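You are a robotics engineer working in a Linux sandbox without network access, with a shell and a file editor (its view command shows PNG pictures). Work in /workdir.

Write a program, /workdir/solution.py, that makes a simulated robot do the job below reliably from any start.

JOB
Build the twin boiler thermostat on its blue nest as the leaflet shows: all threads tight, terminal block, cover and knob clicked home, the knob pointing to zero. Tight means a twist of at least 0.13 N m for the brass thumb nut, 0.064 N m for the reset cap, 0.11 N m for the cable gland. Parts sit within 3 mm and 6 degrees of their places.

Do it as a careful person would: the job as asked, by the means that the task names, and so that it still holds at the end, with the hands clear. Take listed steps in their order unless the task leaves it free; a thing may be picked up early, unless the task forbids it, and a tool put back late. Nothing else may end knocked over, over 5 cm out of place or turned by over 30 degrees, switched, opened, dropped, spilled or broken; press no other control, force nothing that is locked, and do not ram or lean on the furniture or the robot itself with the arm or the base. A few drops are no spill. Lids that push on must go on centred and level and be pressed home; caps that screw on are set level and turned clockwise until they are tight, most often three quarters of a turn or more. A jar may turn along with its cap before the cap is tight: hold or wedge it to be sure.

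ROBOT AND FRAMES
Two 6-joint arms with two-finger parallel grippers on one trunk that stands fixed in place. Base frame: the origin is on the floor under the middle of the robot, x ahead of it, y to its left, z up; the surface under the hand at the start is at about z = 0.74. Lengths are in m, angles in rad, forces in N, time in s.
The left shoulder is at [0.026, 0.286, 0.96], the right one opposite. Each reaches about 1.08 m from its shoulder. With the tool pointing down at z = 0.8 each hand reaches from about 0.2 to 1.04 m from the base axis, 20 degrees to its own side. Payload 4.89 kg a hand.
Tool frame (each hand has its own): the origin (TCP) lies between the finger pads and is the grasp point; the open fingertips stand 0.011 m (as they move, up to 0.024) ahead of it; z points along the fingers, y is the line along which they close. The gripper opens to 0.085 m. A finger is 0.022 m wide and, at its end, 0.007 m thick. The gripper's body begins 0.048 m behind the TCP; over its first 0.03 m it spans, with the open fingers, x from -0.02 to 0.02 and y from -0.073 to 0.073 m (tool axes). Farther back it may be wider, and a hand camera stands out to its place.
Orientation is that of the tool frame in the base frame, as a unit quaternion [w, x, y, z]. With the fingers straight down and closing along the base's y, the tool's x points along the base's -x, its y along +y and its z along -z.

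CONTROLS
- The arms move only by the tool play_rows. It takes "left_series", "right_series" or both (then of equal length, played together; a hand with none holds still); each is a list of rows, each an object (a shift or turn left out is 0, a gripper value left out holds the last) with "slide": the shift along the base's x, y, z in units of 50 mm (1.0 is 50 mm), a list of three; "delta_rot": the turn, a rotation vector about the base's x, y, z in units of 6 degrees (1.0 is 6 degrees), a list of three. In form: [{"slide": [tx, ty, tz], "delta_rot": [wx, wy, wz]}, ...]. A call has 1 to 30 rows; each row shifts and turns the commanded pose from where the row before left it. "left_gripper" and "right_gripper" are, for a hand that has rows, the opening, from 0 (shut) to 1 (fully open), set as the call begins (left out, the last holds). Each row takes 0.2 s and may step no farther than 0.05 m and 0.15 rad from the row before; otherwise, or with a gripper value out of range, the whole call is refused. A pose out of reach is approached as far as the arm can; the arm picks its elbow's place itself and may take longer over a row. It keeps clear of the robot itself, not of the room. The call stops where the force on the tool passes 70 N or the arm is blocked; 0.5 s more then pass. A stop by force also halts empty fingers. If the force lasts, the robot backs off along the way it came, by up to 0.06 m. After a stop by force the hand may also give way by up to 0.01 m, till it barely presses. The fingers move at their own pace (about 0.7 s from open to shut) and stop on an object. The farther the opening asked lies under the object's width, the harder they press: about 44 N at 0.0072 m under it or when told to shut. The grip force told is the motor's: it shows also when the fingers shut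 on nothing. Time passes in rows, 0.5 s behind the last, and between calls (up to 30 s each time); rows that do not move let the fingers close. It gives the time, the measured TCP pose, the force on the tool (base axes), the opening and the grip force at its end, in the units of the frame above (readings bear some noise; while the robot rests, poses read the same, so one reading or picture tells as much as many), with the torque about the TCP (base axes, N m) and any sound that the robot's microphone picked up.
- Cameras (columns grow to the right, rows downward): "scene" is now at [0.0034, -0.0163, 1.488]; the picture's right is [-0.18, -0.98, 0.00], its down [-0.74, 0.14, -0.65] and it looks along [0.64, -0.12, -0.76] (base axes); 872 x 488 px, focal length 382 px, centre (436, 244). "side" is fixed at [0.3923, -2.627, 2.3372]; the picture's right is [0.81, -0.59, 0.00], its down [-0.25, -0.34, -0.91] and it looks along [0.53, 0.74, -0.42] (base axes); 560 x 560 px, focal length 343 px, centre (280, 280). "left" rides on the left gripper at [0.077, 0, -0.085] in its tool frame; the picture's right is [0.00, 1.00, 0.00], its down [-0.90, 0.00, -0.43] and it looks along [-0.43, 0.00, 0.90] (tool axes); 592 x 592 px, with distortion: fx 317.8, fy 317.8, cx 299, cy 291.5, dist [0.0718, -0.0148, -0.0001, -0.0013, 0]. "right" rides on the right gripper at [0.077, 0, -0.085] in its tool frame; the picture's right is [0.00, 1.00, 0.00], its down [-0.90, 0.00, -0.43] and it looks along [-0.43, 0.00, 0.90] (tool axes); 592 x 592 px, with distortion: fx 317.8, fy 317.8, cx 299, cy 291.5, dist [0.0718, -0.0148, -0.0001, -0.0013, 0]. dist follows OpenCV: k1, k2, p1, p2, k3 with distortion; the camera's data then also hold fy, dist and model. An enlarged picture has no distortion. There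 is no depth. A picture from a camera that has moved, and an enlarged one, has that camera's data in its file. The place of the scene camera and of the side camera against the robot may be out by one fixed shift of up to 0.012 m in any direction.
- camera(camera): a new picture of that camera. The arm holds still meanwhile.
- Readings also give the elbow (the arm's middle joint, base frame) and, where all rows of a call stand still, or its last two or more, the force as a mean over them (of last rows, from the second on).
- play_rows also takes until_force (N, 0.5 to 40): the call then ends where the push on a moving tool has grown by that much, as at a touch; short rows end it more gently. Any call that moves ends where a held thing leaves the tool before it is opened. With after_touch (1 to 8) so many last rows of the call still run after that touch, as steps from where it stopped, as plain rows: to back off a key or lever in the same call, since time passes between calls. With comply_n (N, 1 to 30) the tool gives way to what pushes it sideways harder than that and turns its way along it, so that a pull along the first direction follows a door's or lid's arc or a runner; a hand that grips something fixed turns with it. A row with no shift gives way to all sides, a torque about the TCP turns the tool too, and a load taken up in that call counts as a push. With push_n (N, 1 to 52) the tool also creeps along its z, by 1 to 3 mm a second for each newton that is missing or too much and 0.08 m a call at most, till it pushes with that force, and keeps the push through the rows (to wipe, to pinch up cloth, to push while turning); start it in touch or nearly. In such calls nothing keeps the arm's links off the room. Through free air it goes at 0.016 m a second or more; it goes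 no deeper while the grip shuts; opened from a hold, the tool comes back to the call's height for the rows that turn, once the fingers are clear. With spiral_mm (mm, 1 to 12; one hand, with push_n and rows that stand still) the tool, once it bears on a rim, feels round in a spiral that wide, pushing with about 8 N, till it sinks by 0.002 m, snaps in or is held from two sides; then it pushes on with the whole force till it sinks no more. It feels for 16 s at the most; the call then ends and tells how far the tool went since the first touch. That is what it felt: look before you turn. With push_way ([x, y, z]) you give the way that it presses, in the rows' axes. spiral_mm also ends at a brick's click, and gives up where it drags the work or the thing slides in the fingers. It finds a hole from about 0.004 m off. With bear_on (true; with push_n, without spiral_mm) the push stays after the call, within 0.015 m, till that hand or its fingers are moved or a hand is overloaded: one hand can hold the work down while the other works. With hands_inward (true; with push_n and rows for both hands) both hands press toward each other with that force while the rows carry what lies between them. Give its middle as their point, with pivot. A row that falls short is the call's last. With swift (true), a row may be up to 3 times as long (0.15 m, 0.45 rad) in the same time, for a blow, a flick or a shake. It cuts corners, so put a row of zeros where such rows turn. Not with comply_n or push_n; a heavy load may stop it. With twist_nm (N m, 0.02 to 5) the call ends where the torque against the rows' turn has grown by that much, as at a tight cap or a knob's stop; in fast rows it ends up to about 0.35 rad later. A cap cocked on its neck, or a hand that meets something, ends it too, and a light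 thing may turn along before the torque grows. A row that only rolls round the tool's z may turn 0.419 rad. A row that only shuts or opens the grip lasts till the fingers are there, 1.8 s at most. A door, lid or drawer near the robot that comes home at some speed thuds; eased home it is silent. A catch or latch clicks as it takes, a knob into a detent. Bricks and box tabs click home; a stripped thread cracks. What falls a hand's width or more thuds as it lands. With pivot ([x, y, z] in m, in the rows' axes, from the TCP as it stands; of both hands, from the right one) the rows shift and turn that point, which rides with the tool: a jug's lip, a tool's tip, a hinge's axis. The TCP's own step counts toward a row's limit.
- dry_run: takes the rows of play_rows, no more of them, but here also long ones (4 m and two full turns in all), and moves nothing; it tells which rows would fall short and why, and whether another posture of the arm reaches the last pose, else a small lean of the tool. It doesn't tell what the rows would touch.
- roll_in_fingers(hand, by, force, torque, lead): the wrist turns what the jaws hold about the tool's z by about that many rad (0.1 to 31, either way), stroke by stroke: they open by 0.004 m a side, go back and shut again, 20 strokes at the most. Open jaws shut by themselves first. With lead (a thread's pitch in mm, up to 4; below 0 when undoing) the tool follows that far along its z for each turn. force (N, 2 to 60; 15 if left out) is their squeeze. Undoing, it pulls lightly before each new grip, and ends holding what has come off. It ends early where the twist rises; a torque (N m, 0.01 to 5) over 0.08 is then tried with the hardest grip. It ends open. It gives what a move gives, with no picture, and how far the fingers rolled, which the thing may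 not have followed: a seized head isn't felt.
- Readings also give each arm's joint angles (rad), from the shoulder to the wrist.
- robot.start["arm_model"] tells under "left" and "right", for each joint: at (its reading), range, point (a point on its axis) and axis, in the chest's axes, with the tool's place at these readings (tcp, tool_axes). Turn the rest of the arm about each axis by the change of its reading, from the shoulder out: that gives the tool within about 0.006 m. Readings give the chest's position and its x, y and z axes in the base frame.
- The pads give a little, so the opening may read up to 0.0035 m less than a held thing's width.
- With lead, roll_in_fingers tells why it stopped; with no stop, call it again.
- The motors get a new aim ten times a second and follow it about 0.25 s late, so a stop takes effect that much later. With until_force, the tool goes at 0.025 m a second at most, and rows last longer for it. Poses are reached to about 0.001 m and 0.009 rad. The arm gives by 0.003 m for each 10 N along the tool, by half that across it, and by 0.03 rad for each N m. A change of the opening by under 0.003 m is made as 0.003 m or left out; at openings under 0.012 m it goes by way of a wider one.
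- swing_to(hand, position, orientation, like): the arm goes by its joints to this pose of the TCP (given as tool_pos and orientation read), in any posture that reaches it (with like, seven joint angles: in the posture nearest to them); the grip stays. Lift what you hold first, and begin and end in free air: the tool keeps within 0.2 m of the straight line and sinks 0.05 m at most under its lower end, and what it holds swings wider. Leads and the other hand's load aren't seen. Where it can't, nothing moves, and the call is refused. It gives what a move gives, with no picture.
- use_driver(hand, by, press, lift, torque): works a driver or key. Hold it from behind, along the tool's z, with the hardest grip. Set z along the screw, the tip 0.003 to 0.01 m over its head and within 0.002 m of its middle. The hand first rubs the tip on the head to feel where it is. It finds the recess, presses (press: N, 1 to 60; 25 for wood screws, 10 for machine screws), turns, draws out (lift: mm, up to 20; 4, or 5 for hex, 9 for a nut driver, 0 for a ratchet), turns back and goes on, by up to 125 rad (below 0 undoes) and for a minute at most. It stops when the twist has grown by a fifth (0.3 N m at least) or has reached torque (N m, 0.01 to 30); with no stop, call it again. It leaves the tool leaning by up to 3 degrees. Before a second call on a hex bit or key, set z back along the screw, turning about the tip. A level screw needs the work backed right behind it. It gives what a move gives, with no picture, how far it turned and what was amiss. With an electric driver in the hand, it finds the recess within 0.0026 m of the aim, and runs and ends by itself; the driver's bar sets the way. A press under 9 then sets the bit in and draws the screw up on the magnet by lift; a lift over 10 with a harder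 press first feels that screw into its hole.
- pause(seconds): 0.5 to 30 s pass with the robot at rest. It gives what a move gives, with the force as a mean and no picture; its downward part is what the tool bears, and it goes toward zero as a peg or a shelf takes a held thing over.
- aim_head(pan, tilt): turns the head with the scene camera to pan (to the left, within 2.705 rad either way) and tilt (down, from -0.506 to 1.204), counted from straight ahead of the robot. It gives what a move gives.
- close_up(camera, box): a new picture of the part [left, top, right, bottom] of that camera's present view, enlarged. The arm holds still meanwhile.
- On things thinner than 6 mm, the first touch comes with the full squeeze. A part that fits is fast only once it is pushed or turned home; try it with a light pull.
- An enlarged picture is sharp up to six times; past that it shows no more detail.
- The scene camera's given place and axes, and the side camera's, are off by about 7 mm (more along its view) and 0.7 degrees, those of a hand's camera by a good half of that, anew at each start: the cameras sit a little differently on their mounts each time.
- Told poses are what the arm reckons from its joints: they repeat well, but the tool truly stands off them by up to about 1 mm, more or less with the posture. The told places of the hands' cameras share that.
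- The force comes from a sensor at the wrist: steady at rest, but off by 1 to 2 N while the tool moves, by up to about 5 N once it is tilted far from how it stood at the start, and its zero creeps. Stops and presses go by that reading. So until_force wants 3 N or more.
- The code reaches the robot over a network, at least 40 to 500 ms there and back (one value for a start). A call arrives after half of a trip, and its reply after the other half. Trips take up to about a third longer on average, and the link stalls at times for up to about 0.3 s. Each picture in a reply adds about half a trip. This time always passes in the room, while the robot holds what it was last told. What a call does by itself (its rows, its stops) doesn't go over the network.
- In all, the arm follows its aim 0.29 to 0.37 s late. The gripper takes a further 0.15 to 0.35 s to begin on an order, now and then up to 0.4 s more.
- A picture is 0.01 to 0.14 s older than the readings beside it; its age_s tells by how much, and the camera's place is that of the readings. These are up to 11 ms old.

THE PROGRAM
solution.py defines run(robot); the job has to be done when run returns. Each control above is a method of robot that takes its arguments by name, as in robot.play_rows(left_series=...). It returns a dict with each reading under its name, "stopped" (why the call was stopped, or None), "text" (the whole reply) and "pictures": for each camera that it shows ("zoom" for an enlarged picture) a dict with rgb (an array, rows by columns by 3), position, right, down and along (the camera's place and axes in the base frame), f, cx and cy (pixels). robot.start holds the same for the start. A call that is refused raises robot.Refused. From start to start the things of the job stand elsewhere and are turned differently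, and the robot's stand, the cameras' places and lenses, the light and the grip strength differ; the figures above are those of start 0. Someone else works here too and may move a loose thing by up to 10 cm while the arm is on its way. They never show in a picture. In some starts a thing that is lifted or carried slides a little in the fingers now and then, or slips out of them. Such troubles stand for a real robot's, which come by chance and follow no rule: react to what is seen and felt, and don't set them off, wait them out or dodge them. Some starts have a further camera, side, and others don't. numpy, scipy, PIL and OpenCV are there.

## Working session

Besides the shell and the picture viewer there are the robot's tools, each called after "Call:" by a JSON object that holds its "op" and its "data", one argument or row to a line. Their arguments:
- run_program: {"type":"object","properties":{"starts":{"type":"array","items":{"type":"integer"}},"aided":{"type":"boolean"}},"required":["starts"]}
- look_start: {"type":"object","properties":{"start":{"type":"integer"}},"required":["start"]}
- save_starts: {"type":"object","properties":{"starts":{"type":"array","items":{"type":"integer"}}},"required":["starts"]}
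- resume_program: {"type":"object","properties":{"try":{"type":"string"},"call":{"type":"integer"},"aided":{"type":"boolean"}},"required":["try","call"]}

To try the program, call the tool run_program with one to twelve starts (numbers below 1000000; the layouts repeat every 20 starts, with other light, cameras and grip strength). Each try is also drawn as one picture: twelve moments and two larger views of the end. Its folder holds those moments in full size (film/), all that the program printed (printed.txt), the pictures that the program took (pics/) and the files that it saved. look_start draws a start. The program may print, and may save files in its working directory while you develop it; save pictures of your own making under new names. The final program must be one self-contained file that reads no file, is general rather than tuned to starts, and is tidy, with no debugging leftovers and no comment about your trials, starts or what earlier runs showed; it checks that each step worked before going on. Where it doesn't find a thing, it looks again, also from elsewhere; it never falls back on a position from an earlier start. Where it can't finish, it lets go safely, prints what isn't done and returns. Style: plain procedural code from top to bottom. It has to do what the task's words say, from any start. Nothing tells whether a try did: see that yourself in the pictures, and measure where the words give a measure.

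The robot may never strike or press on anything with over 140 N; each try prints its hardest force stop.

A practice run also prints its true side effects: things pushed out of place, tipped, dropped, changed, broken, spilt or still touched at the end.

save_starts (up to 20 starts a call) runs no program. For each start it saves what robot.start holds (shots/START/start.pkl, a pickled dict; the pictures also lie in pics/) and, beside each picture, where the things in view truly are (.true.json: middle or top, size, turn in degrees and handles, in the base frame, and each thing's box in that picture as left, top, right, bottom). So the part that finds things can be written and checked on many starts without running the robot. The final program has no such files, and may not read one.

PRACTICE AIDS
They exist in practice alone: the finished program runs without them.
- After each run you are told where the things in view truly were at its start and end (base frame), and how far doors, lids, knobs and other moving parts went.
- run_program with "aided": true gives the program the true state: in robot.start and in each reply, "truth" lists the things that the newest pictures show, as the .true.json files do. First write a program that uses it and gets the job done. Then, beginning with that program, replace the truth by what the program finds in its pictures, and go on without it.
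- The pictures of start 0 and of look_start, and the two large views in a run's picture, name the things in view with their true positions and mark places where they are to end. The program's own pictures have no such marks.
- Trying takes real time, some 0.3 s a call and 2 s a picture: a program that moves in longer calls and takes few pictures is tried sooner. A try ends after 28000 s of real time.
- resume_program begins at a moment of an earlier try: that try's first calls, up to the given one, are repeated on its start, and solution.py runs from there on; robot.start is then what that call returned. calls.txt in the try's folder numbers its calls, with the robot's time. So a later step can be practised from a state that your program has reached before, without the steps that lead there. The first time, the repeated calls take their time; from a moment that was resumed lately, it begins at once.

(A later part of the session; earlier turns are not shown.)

```bash
cd /workdir; wc -l src/*.py dev/*.py
```

```text
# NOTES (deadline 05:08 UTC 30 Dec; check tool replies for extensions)
Leaflet steps: 1 nest, 2 chassis, 3 2x bulb sensor, 4 2x deck, 5 2x push pin, 6 2x blade, 7 2x spring, 8 terminal block, 9 bridge,
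10 2x thumb nut, 11 cover, 12 gland+reset cap+bezel, 13 knob.
Cream holders (bolted, empty, fixed relative to nest): sensor rack, chassis rest, bridge rest, pin holder, spring holder, gland holder.
Parts scattered; cover on its side, sensors lie (tilt 77), gland lies; chassis/bridge often tilted on things; parts may be under rack / between towers. Layout 12: bench turned ~40 deg.
shots/N: start pickles+truth (truth list capped at 16 things in view; 1 mm / 1 deg rounding). dev/topview.py -> view/top*.jpg
Machine: 2 cores, 3 GB, no compiler, no torch.
## Leaflet orientation (seen from robot, nest label at front): narrow tower left(+y), wide tower right. Chassis terminal end over wide tower, deck pins at back row.
Decks: brass contacts to front, green post at right (both). Terminal: side holes face right/outward. Bridge: brass spindle left, red pin right.
Cover: label front, bezel boss left, reset middle, gland right. Knob pointer -> left (to the '0').
Program runs on this machine (cwd runs/NNN_startS), may import /workdir/dev while developing. close_up ~1 s real. dev/sheet.py RUN cols size ids -> view/s.jpg
   216 src/10_geometry.py
    84 src/20_models.py
    74 src/25_kinds.py
   161 src/30_edges.py
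   283 src/40_arm.py
   303 src/50_find.py
    82 src/55_bench.py
   241 src/60_plan.py
   196 src/70_handle.py
    37 dev/ba.py
     8 dev/cal.py
    10 dev/data.py
    25 dev/detect.py
    38 dev/env.py
    48 dev/exp1.py
    89 dev/harness.py
    82 dev/lib0.py
    18 dev/m1.py
    21 dev/m2.py
    79 dev/m3.py
     8 dev/m4.py
    19 dev/m5.py
    21 dev/main1.py
    25 dev/ortho.py
     8 dev/ov.py
    79 dev/pfit.py
    54 dev/pfit2.py
    26 dev/plan_test.py
    17 dev/sheet.py
     7 dev/sub.py
    18 dev/topview.py
    17 dev/why.py
  2394 total
```

```bash
cd /workdir; cat src/10_geometry.py src/20_models.py src/25_kinds.py
```

```text
import cv2
import numpy as np
from functools import lru_cache
from itertools import product
from scipy.spatial import cKDTree
from scipy.spatial.transform import Rotation
from types import SimpleNamespace

# ---------------------------------------------------------------- rigid motions

MM = 0.001
UP = np.array([0.0, 0.0, 1.0])


def unit(v):
    v = np.asarray(v, float)
    return v / np.maximum(np.linalg.norm(v, axis=-1, keepdims=True), 1e-12)


def turn(rotvec):
    return cv2.Rodrigues(np.asarray(rotvec, float))[0]


def rotvec(rot):
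    return Rotation.from_matrix(rot).as_rotvec()


def frame(rot=None, pos=(0, 0, 0)):
    pose = np.eye(4)
    if rot is not None:
        pose[:3, :3] = rot
    pose[:3, 3] = pos
    return pose


def at(x=0.0, y=0.0, z=0.0, yaw=0.0):
    """A pose from millimetres and a turn about z."""
    return frame(turn([0, 0, yaw]), (x * MM, y * MM, z * MM))


def inverse(pose):
    return frame(pose[:3, :3].T, -pose[:3, :3].T @ pose[:3, 3])


def apply(pose, points):
    return np.asarray(points) @ pose[:3, :3].T + pose[:3, 3]


def shifted(pose, shift):
    return frame(pose[:3, :3], pose[:3, 3] + shift)


def twist(x):
    return frame(turn(x[3:6]), x[:3])


def angle(a, b):
    return float(np.arccos(np.clip(unit(a) @ unit(b), -1, 1)))


def aligning(a, b):
    """The least rotation that takes direction a to direction b."""
    axis = np.cross(a, b)
    if np.linalg.norm(axis) < 1e-9:
        axis = np.cross(a, [0.6, 0.8, 0.0]) if abs(unit(a)[2]) > 0.5 else np.cross(a, UP)
    return turn(unit(axis) * angle(a, b))


# ---------------------------------------------------------------- shapes
# A shape is a union of stacks; a stack is a pile of convex polygons (given in mm).


def stack(rings, colour, solid=True):
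    return SimpleNamespace(rings=np.array(rings, float) * MM, colour=colour, solid=solid)


def box(x0, x1, y0, y1, z0, z1, colour, bevel=0.0):
    def ring(z, inset):
        a, b, c, d = x0 + inset, x1 - inset, y0 + inset, y1 - inset
        if not bevel:
            return [(a, c, z), (b, c, z), (b, d, z), (a, d, z)]
        e = bevel - 0.6 * inset
        return [(a, c + e, z), (a + e, c, z), (b - e, c, z), (b, c + e, z),
                (b, d - e, z), (b - e, d, z), (a + e, d, z), (a, d - e, z)]
    levels = [(z0, bevel), (z0 + bevel, 0), (z1 - bevel, 0), (z1, bevel)] if bevel else [(z0, 0), (z1, 0)]
    return stack([ring(*level) for level in levels], colour)


def lathe(x, y, profile, colour, sides=None, solid=True):
    """A turned body from (radius, height) pairs; with sides, a prism with its corners at that radius."""
    n = sides or (12 if max(r for r, _ in profile) < 4.9 else 24)
    grow = 1.0 if sides else 1.0 + (np.pi / n) ** 2 / 4
    steps = np.arange(n) * 2 * np.pi / n
    return stack([[(x + grow * r * np.cos(a), y + grow * r * np.sin(a), z) for a in steps] for r, z in profile],
                 colour, solid)


def rod(x, y, radius, z0, z1, colour, sides=None):
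    return lathe(x, y, [(radius, z0), (radius, z1)], colour, sides)


def bore(x, y, radius, z0, z1):
    return lathe(x, y, [(radius, z0), (radius, z1)], None, solid=False)


def stack_normals(rings):
    following = np.roll(rings, -1, axis=1)
    return unit(np.cross(following[1:] - rings[:-1], rings[1:] - following[:-1]))


def stack_edges(part):
    """Ends of each edge and the normals of the two faces that meet in it."""
    rings, sides = part.rings, stack_normals(part.rings) * (1 if part.solid else -1)
    cap = np.tile(UP, (1, rings.shape[1], 1))
    faces = np.concatenate([-cap, sides, cap])
    edges = np.stack([rings, np.roll(rings, -1, axis=1), faces[:-1], faces[1:]], axis=2).reshape(-1, 4, 3)
    if not part.solid:
        return edges
    ribs = np.stack([rings[:-1], rings[1:], np.roll(sides, 1, axis=1), sides], axis=2).reshape(-1, 4, 3)
    return np.concatenate([edges, ribs])


def stack_slabs(part):
    """The stack's convex layers as (bounding planes, corners, colour)."""
    slabs = []
    for low, high, normals in zip(part.rings, part.rings[1:], stack_normals(part.rings)):
        if high[0, 2] - low[0, 2] > 0.05 * MM:
            planes = np.tile([0.0, 0.0, 1.0, -high[0, 2]], (26, 1))
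            planes[1] = [0.0, 0.0, -1.0, low[0, 2]]
            planes[2:2 + len(low)] = np.column_stack([normals, -np.sum(normals * low, axis=1)])
            slabs.append((planes, np.concatenate([low, high]), part.colour))
    return slabs


def stack_skin(part, step, rng):
    """Points strewn evenly over the stack's surface, with their normals."""
    rings = np.concatenate([np.broadcast_to(part.rings[:1].mean(axis=1), part.rings[:1].shape), part.rings,
                            np.broadcast_to(part.rings[-1:].mean(axis=1), part.rings[:1].shape)])
    following = np.roll(rings, -1, axis=1)
    corners = np.concatenate([np.stack([rings[:-1], following[:-1], following[1:]], axis=2),
                              np.stack([rings[:-1], following[1:], rings[1:]], axis=2)]).reshape(-1, 3, 3)
    normals = np.cross(corners[:, 1] - corners[:, 0], corners[:, 2] - corners[:, 0])
    area = np.cumsum(np.linalg.norm(normals, axis=1) / 2)
    count = int(area[-1] / step ** 2) + 1
    chosen = np.searchsorted(area, (np.arange(count) + 0.5) * area[-1] / count)
    return np.einsum('nk,nkj->nj', rng.dirichlet([1, 1, 1], count), corners[chosen]), unit(normals[chosen])


def shape(step, *parts):
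    """Edge samples, surface samples and convex layers of a model, sampled every step millimetres."""
    step *= MM
    edges = np.concatenate([stack_edges(part) for part in parts])
    length = np.linalg.norm(edges[:, 1] - edges[:, 0], axis=1)
    count = np.ceil(length / step + 1e-6).astype(int)
    index = np.repeat(np.arange(len(edges)), count)
    share = np.concatenate([(np.arange(n) + 0.5) / n for n in count])[:, None]
    planes, slabs, paints = zip(*[slab for part in parts if part.solid for slab in stack_slabs(part)])
    corners = np.concatenate(slabs)
    model = SimpleNamespace(
        step=step, index=index, share=share, low=corners.min(axis=0), high=corners.max(axis=0),
        points=edges[index, 0] * (1 - share) + edges[index, 1] * share,
        tangents=unit(edges[index, 1] - edges[index, 0]), faces=edges[index, 2:], weights=(length / count / step)[index],
        sharp=np.sum(edges[index, 2] * edges[index, 3], axis=1) < 0.6,
        planes=np.array(planes), slabs=slabs, paints=paints, corners=corners, templates={},
        centres=np.array([c.mean(axis=0) for c in slabs]),
        radii=np.array([np.linalg.norm(c - c.mean(axis=0), axis=1).max() for c in slabs]))
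    model.middle = (model.low + model.high) / 2
    model.radius = np.linalg.norm(corners - model.middle, axis=1).max()
    rng = np.random.default_rng(0)
    skins = [(*stack_skin(part, step, rng), part.colour) for part in parts if part.solid]
    skin, normals = np.concatenate([s[0] for s in skins]), np.concatenate([s[1] for s in skins])
    colours = np.concatenate([[s[2]] * len(s[0]) for s in skins])
    keep = clearance(model, skin + 0.2 * MM * normals, MM) > 0
    for part in parts:
        if not part.solid:
            low, high = part.rings[0].mean(axis=0), part.rings[-1].mean(axis=0)
            wide = np.linalg.norm(part.rings[0, 0] - low)
            keep &= (np.linalg.norm(skin[:, :2] - low[:2], axis=1) > wide) | (skin[:, 2] < low[2] - 0.1 * MM) \
                | (skin[:, 2] > high[2] + 0.1 * MM)
    model.skin, model.normals, model.colours = skin[keep], normals[keep], colours[keep]
    model.cloud = np.concatenate([model.skin, model.points[model.sharp]])
    return model


def squared_distances(a, b):
    return np.sum(a * a, axis=1)[:, None] - 2 * a @ b.T + np.sum(b * b, axis=1)


def clearance(model, points, limit):
    """Distance of each point from the model, negative inside, at most limit."""
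    result = np.full(len(points), limit, float)
    near = np.flatnonzero(np.all((points > model.low - limit) & (points < model.high + limit), axis=1))
    i, s = np.nonzero(squared_distances(points[near], model.centres) < (model.radii + limit) ** 2)
    planes = model.planes[s]
    depth = np.einsum('nkj,nj->nk', planes[..., :3], points[near[i]]) + planes[..., 3]
    np.minimum.at(result, near[i], depth.max(axis=1))
    return result


def hidden(model, points, eye, shrink=0.3 * MM):
    """Which points the model hides from the eye; all in the model's frame."""
    way = points - eye
    far = np.linalg.norm(way, axis=1)
    way /= far[:, None]
    centres = model.centres - eye
    along = way @ centres.T
    i, s = np.nonzero((np.sum(centres ** 2, axis=1) - along ** 2 < model.radii ** 2)
                      & (along - model.radii < far[:, None]))
    outside = (model.planes[..., :3] @ eye + model.planes[..., 3] + shrink)[s]
    slope = np.einsum('nkj,nj->nk', model.planes[s, :, :3], way[i]) + 1e-12
    crossing = -outside / slope
    enter = np.where(slope < 0, crossing, 0).max(axis=1)
    leave = np.where(slope > 0, crossing, far[i, None]).min(axis=1)
    result = np.zeros(len(points), bool)
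    result[i[enter < np.minimum(leave, far[i])]] = True
    return result


# ---------------------------------------------------------------- fixtures and parts, in millimetres


def peg(x, y, radius, z0, z1, colour):
    return lathe(x, y, [(radius, z0), (radius, z1 - radius), (radius / 2, z1)], colour)


def bolts(z, *places):
    return [part for x, y in places for part in (rod(x, y, 5, z, z + 0.8, 'steel'), rod(x, y, 3.9, z + 0.8, z + 3.6, 'steel'))]


def wedge(depth, height):
    return stack([[(-212, y, z), (212, y, z), (212, depth - y, z), (-212, depth - y, z)]
                  for y, z in ((0, 0), (0.53 * height, height))], 'paper')


def rest_block(inner, outer):
    return shape(2, box(-inner, inner, -7, 7, 0, 2.5, 'cream'), *bolts(2.5, (8 - inner, 0), (inner - 8, 0)),
                 *[box(a, b, -18, 18, 0, 10, 'cream', 0.8) for a, b in ((-outer, -inner), (inner, outer))])


NEST = shape(2.5, box(-108.1, 108.1, -38.5, 38.5, 0, 8.2, 'blue', 0.8), box(-85.9, -62.1, -25.8, 25.8, 7, 72, 'blue', 0.8),
             box(38.1, 81.8, -25.8, 25.8, 7, 72, 'blue', 0.8), peg(-76, 17, 2.45, 72, 81, 'steel'),
             peg(50, -18, 2.45, 72, 81, 'steel'), *bolts(8, (-100, -28), (-100, 28), (100, -28), (100, 28)))
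RACK = shape(2.5, box(-70, 70, -20.1, 20.1, 60.3, 72, 'cream'), bore(-35, 0, 4.8, 60.3, 72), bore(35, 0, 4.8, 60.3, 72),
             box(-70, -62, -20.1, 20.1, 0, 60.3, 'cream'), box(62, 70, -20.1, 20.1, 0, 60.3, 'cream'),
             box(-84, -70, -9, 9, 0, 2.6, 'steel'), box(70, 84, -9, 9, 0, 2.6, 'steel'), *bolts(2.6, (-78, 0), (78, 0)))
PIN_CUPS = shape(2, box(-18.2, 18.2, -50.2, 50.2, 0, 2.5, 'cream'), *[rod(0, y, 8.85, 2.5, 25, 'cream') for y in (-25, 25)],
                 *[bore(0, y, 2.85, 10, 25) for y in (-25, 25)], *bolts(2.5, (0, -43), (0, 43)))
GLAND_RING = shape(1.5, box(-13.2, 13.2, -26.2, 26.2, 0, 2.3, 'cream'), rod(0, 0, 10.8, 2.3, 10.7, 'cream'),
                   bore(0, 0, 6.1, 2.3, 10.7), *bolts(2.3, (0, -19), (0, 19)))
SPRING_PEGS = shape(2, box(-50.2, 50.2, -14.2, 14.2, 0, 2.8, 'cream'), *[peg(x, 0, 1.8, 2.8, 9.5, 'steel') for x in (-25, 25)],
                    *bolts(2.8, (-42, 0), (42, 0)))
LEAFLET = shape(6, wedge(280, 262))
LEAFLET_FOOT = shape(4, wedge(40, 25), box(-240, 240, -25, 30, -1, 0, 'bench'))
BACK_PANEL = shape(12, box(-640, 640, 485, 500, 0, 700, 'cream'))
BENCH_FRONT = -0.21
WHOLE_BENCH = np.array([-0.62, BENCH_FRONT]), np.array([0.62, 0.4])
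FIXTURES = {'nest': (NEST, at()), 'rack': (RACK, at(-235, 80)), 'pin cups': (PIN_CUPS, at(-385, -50)),
            'gland ring': (GLAND_RING, at(325, -125)), 'spring pegs': (SPRING_PEGS, at(215, -30)),
            'bridge rest': (rest_block(36, 44), at(10, -125)), 'chassis rest': (rest_block(56, 64), at(-240, -125))}

SWITCHES, POSTS = (-36, 12), (-72, 48)
CHASSIS = shape(
    2, box(-88, 88, -29, 29, 0, 4, 'steel'), bore(-76, 17, 2.7, 0, 4), bore(50, -18, 2.7, 0, 4),
    *[part for x in SWITCHES for part in (rod(x, 0, 9.4, 4, 7, 'steel'), bore(x, 0, 6.2, 6.8, 7))],
    *[rod(x + dx, y, 3.1, 4, 19.5, 'steel') for x in SWITCHES for dx in (-16, 16) for y in (-18, 18)],
    *[peg(x + dx, 18, 1.9, 19.5, 33.8, 'steel') for x in SWITCHES for dx in (-16, 16)],
    *[part for x in POSTS for part in (rod(x, 0, 3.85, 4, 54.2, 'steel'), peg(x, 0, 2.5, 54.2, 66, 'brass'))],
    *[box(x - 0.8, x + 0.8, -15, 15, 4, 5, 'steel') for x in (61.4, 80.6)],
    *[box(x - 5, x + 5, y - 1.2, y + 1.2, 4, 8.5, 'steel') for x in (-64, 64) for y in (-24.8, 24.8)],
    *[box(x - 1.2, x + 1.2, -8, 8, 4, 8.5, 'steel') for x in (-83.8, 83.8)])
SENSOR = shape(1.5, lathe(0, 0, [(1.3, 0), (2.6, 4), (2.6, 39.3), (1, 42), (1, 58.7)], 'copper'),
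               lathe(0, 0, [(2.45, 58.7), (3.8, 60.8), (3.8, 66.5)], 'brass'),
               rod(0, 0, 18, 66.5, 73.7, 'steel'), rod(0, 0, 3.7, 73.7, 76, 'steel'))
DECK = shape(1.5, box(-22, 22, -24, 24, 0, 10, 'cream'), bore(0, 0, 2.9, 0, 10),
             *[part for s in (-1, 1) for part in (bore(16 * s, 18, 2.3, 0, 10), rod(16 * s, 0, 3.5, 10, 18.2, 'cream'),
                                                  box(11 * s - 3, 11 * s + 3, -22, -11, 10, 10.8, 'brass'),
                                                  rod(11 * s, -16.5, 2.5, 10.8, 11.4, 'dark'))],
             peg(-16, 0, 1.93, 18.2, 26, 'steel'), peg(16, 0, 1.93, 18.2, 31, 'green'))
PIN = shape(0.8, lathe(0, 0, [(1.2, 0), (2.45, 1.9), (2.45, 13.1)], 'red'), rod(0, 0, 5.8, 13.1, 20.8, 'red'))
BLADE = shape(1, box(-22, 22, -8.5, 8.5, 0, 1.3, 'copper'), box(-22, 22, -8.5, -7.1, 1.3, 8.2, 'copper'),
              box(-22, 22, 7.1, 8.5, 1.3, 8.2, 'copper'), rod(0, 0, 2.7, 1.3, 2.6, 'steel'),
              bore(-16, 0, 2.8, 0, 1.3), bore(16, 0, 2.8, 0, 1.3))
SPRING = shape(0.8, rod(0, 0, 4.8, 0, 13.3, 'green'), bore(0, 0, 3.65, 0, 13.3))
TERMINAL = shape(1.2, box(-8, 8, -20, 20, 0, 15.6, 'blue', 1), *[rod(0, y, 3.3, 15.6, 16.2, 'dark') for y in (-15, -5, 5, 15)])
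BRIDGE = shape(1.5, box(-70, 70, -15.6, 15.6, 0, 2.2, 'steel'), bore(-60, 0, 2.95, 0, 2.2), bore(60, 0, 2.95, 0, 2.2),
               box(-40, 40, -15.6, -13.6, 2.2, 8.3, 'steel'), box(-40, 40, 13.6, 15.6, 2.2, 8.3, 'steel'),
               rod(-24, 0, 5.85, 2.2, 7.8, 'brass', 6), peg(-24, 0, 2.9, 7.8, 37, 'brass'),
               rod(24, 0, 5.85, 2.2, 7.8, 'steel', 6), peg(24, 0, 2.85, 7.8, 30, 'red'))
NUT = shape(1, lathe(0, 0, [(8.8, 0), (9.85, 1.5), (9.85, 10.2)], 'brass'), bore(0, 0, 2.8, 0, 10.2))
COVER = shape(2.5, box(-88, 88, -29, 29, 69, 71.2, 'grey'), box(-88, 88, -29, -27, 0, 69, 'grey'), box(-88, 88, 27, 29, 0, 69, 'grey'),
              box(-88, -86, -27, 27, 0, 69, 'grey'), box(86, 88, -27, 27, 0, 69, 'grey'),
              rod(-36, 0, 15, 71.2, 73.6, 'grey'), bore(-36, 0, 4.3, 69, 73.6), rod(12, 0, 6.4, 71.2, 77, 'grey'),
              bore(12, 0, 4, 69, 77), bore(65, 0, 5.9, 69, 71.2))
GLAND = shape(1, lathe(0, 0, [(4.4, 0), (5.4, 1.5), (5.4, 6)], 'white'), rod(0, 0, 12.6, 6, 11, 'white', 6),
              rod(0, 0, 8.9, 11, 14, 'white'), lathe(0, 0, [(11.4, 14), (11.4, 24.3), (8.5, 29.1)], 'white'),
              bore(0, 0, 4.4, 24.3, 29.1))
CAP = shape(1, rod(0, 0, 10.4, 0, 15.4, 'red'))
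BEZEL = shape(1.2, rod(0, 0, 22, 0, 7.2, 'steel'), bore(0, 0, 15.5, 0, 7.2))
KNOB = shape(1.2, rod(0, 0, 14.15, 0, 20.9, 'dark'), box(1.9, 15, -1.3, 1.3, 20.7, 21.4, 'white'),
             box(13.5, 15, -1.3, 1.3, 1, 20.7, 'white'))


# ---------------------------------------------------------------- what is known about each kind of part


def tilted(degrees):
    """The direction, in a round part's frame, that points up when it leans by so much."""
    return np.sin(np.radians(degrees)), 0, np.cos(np.radians(degrees))


def pinch(width, x0, x1, z0, z1, aims=(0,), place=np.eye(4)):
    """Two faces that the pads can press on, across the y of place; aims are places along its x."""
    x, z = np.meshgrid(np.linspace(x0, x1, int((x1 - x0) / 2) + 1), np.linspace(z0, z1, int(z1 - z0) + 2))
    return SimpleNamespace(width=width, patch=np.column_stack([x.ravel(), 0 * x.ravel(), z.ravel()]), aims=aims, place=place)


def kind_of(name, model, turns, mark, pinches, rests=((0, 0, 1),), lean=0.0, flips=(), stands=((0, 0, 1),), holders=()):
    """turns: in how many ways it is the same about its z. mark: colour, size and places of what gives it away in a picture.
    rests, lean: how it is likely to lie. flips: turns that look much alike. stands, holders: where it can be put down."""
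    colour, size, *points = mark
    return SimpleNamespace(name=name, model=model, round=turns == ROUND, mark=(colour, size * MM, np.array(points) * MM),
                           turns=np.array([at(yaw=2 * np.pi * i / turns) for i in range(turns)]), pinches=pinches, grasps=None,
                           rests=unit(rests), lean=lean, flips=np.radians([(0, 0, 0), *flips]), stands=stands, holders=holders)


DEBUG = False
ROUND, END_FOR_END = 24, [(0, 0, 180)]
ACROSS, UPRIGHT_OR_SIDE = at(yaw=np.pi / 2), [(0, 0, 1), (1, 0, 0)]
OVER_THE_RIM = [frame(turn([side * np.pi / 2, 0, 0]), (0, 0, 35.6 * MM)) for side in (-1, 1)]
KINDS = {kind.name: kind for kind in (
    kind_of('terminal', TERMINAL, 2, ('blue', 14, (0, 0, 8)), [pinch(40, -7, 7, 1, 14.6), pinch(16, -19, 19, 1, 14.6, place=ACROSS)],
            stands=UPRIGHT_OR_SIDE),
    kind_of('cap', CAP, ROUND, ('red', 16, (0, 0, 8)), [pinch(20.8, 0, 0, 0, 15)], stands=UPRIGHT_OR_SIDE),
    kind_of('blade', BLADE, 2, ('copper', 14, (0, 0, 3)), [pinch(17, -22, 22, 0, 8.2, (0, -12, 12)), pinch(44, -8, 8, 0, 8.2, place=ACROSS)],
            stands=[(0, 0, 1), (0, 1, 0)]),
    kind_of('pin', PIN, ROUND, ('red', 9, (0, 0, 16)), [pinch(11.6, 0, 0, 13.1, 20.8)], stands=[tilted(76)],
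            holders=[('pin cups', at(0, y, 11.9)) for y in (-25, 25)]),
    kind_of('spring', SPRING, ROUND, ('green', 8, (0, 0, 7)), [pinch(9.6, 0, 0, 0, 13.3)],
            holders=[('spring pegs', at(x, 0, 2.8)) for x in (-25, 25)]),
    kind_of('nut', NUT, ROUND, ('brass', 14, (0, 0, 5)), [pinch(19.7, 0, 0, 1.5, 10.2)], stands=UPRIGHT_OR_SIDE),
    kind_of('chassis', CHASSIS, 1, ('brass', 5, (48, 0, 60)), [pinch(42.2, -20, -4, 4, 19.5, [-12])], lean=0.3, flips=END_FOR_END),
    kind_of('bridge', BRIDGE, 1, ('red', 6, (24, 0, 19)), [pinch(31.2, -40, 40, 0, 8.3, (0, -15, 15, -30, 30))], lean=0.6,
            flips=END_FOR_END),
    kind_of('cover', COVER, 1, ('grey', 45, (-40, 0, 36), (0, 0, 36), (40, 0, 36)),
            [pinch(58, -88, 88, 0, 71, (0, -30, 30, -55, 55)), *[pinch(71.2, -88, 88, 16, 29, (0, -30, 30), place) for place in OVER_THE_RIM]],
            rests=[(0, 1, 0), (0, -1, 0), (0, 0, 1)], flips=[(0, 0, 180), (180, 0, 0), (0, 180, 0)],
            stands=[(0, 0, 1), (1, 0, 0), (-1, 0, 0), (0, 1, 0), (0, -1, 0)]),
    kind_of('deck', DECK, 1, ('cream', 25, (0, 0, 7)), [pinch(48, -22, 22, 0, 10, (0, -10, 10)), pinch(44, -24, 24, 0, 10, (0, -10, 10), ACROSS)],
            lean=0.4, flips=END_FOR_END),
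    kind_of('sensor', SENSOR, ROUND, ('copper', 5, (0, 0, 10), (0, 0, 21), (0, 0, 32)), [pinch(36, 0, 0, 66.5, 73.7)],
            rests=[tilted(77)], lean=1.5, stands=[tilted(76.5)], holders=[('rack', at(x, 0, 5.5)) for x in (-35, 35)]),
    kind_of('gland', GLAND, ROUND, ('white', 18, (0, 0, 17)), [pinch(22.8, 0, 0, 14, 24.3)], rests=[tilted(91)], lean=0.7,
            flips=[(0, 0, 20), (0, 0, 40)], stands=[tilted(91)], holders=[('gland ring', at(0, 0, 4.7))]),
    kind_of('knob', KNOB, 1, ('dark', 22, (0, 0, 10)), [pinch(28.3, 0, 0, 0, 20.5, place=at(yaw=yaw)) for yaw in (0, -0.6, 0.6)],
            stands=[(0, 0, 1), (1, 0, 0), (-1, 0, 0)]),
    kind_of('bezel', BEZEL, ROUND, (None, 10, (0, 0, 4)), [pinch(44, 0, 0, 0, 7.2)]))}

# The leaflet's steps: the kind of part and its seat in the frame of the chassis, which lies on the nest's towers.
ON_NEST = at(0, 0, 72)
STEPS = [('chassis', at()),
         *[('sensor', at(x, 0, -59.5)) for x in SWITCHES],
         *[('deck', at(x, 0, 19.5)) for x in SWITCHES],
         *[('pin', at(x, 0, 16.5)) for x in SWITCHES],
         *[('blade', at(x, 0, 37.7)) for x in SWITCHES],
         *[('spring', at(x + 16, 0, 39)) for x in SWITCHES],
         ('terminal', at(71, 0, 4)),
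         ('bridge', at(-12, 0, 54.2)),
         *[('nut', at(x, 0, 56.4)) for x in POSTS],
         ('cover', at(0, 0, 4)),
         ('gland', at(65, 0, 69.2)),
         ('cap', at(12, 0, 75.2)),
         ('bezel', at(-36, 0, 75.2)),
         ('knob', at(-36, 0, 77.6, np.pi))]
COUNTS = {'deck': 2, 'sensor': 2, 'blade': 2, 'pin': 2, 'spring': 2, 'nut': 2}
```

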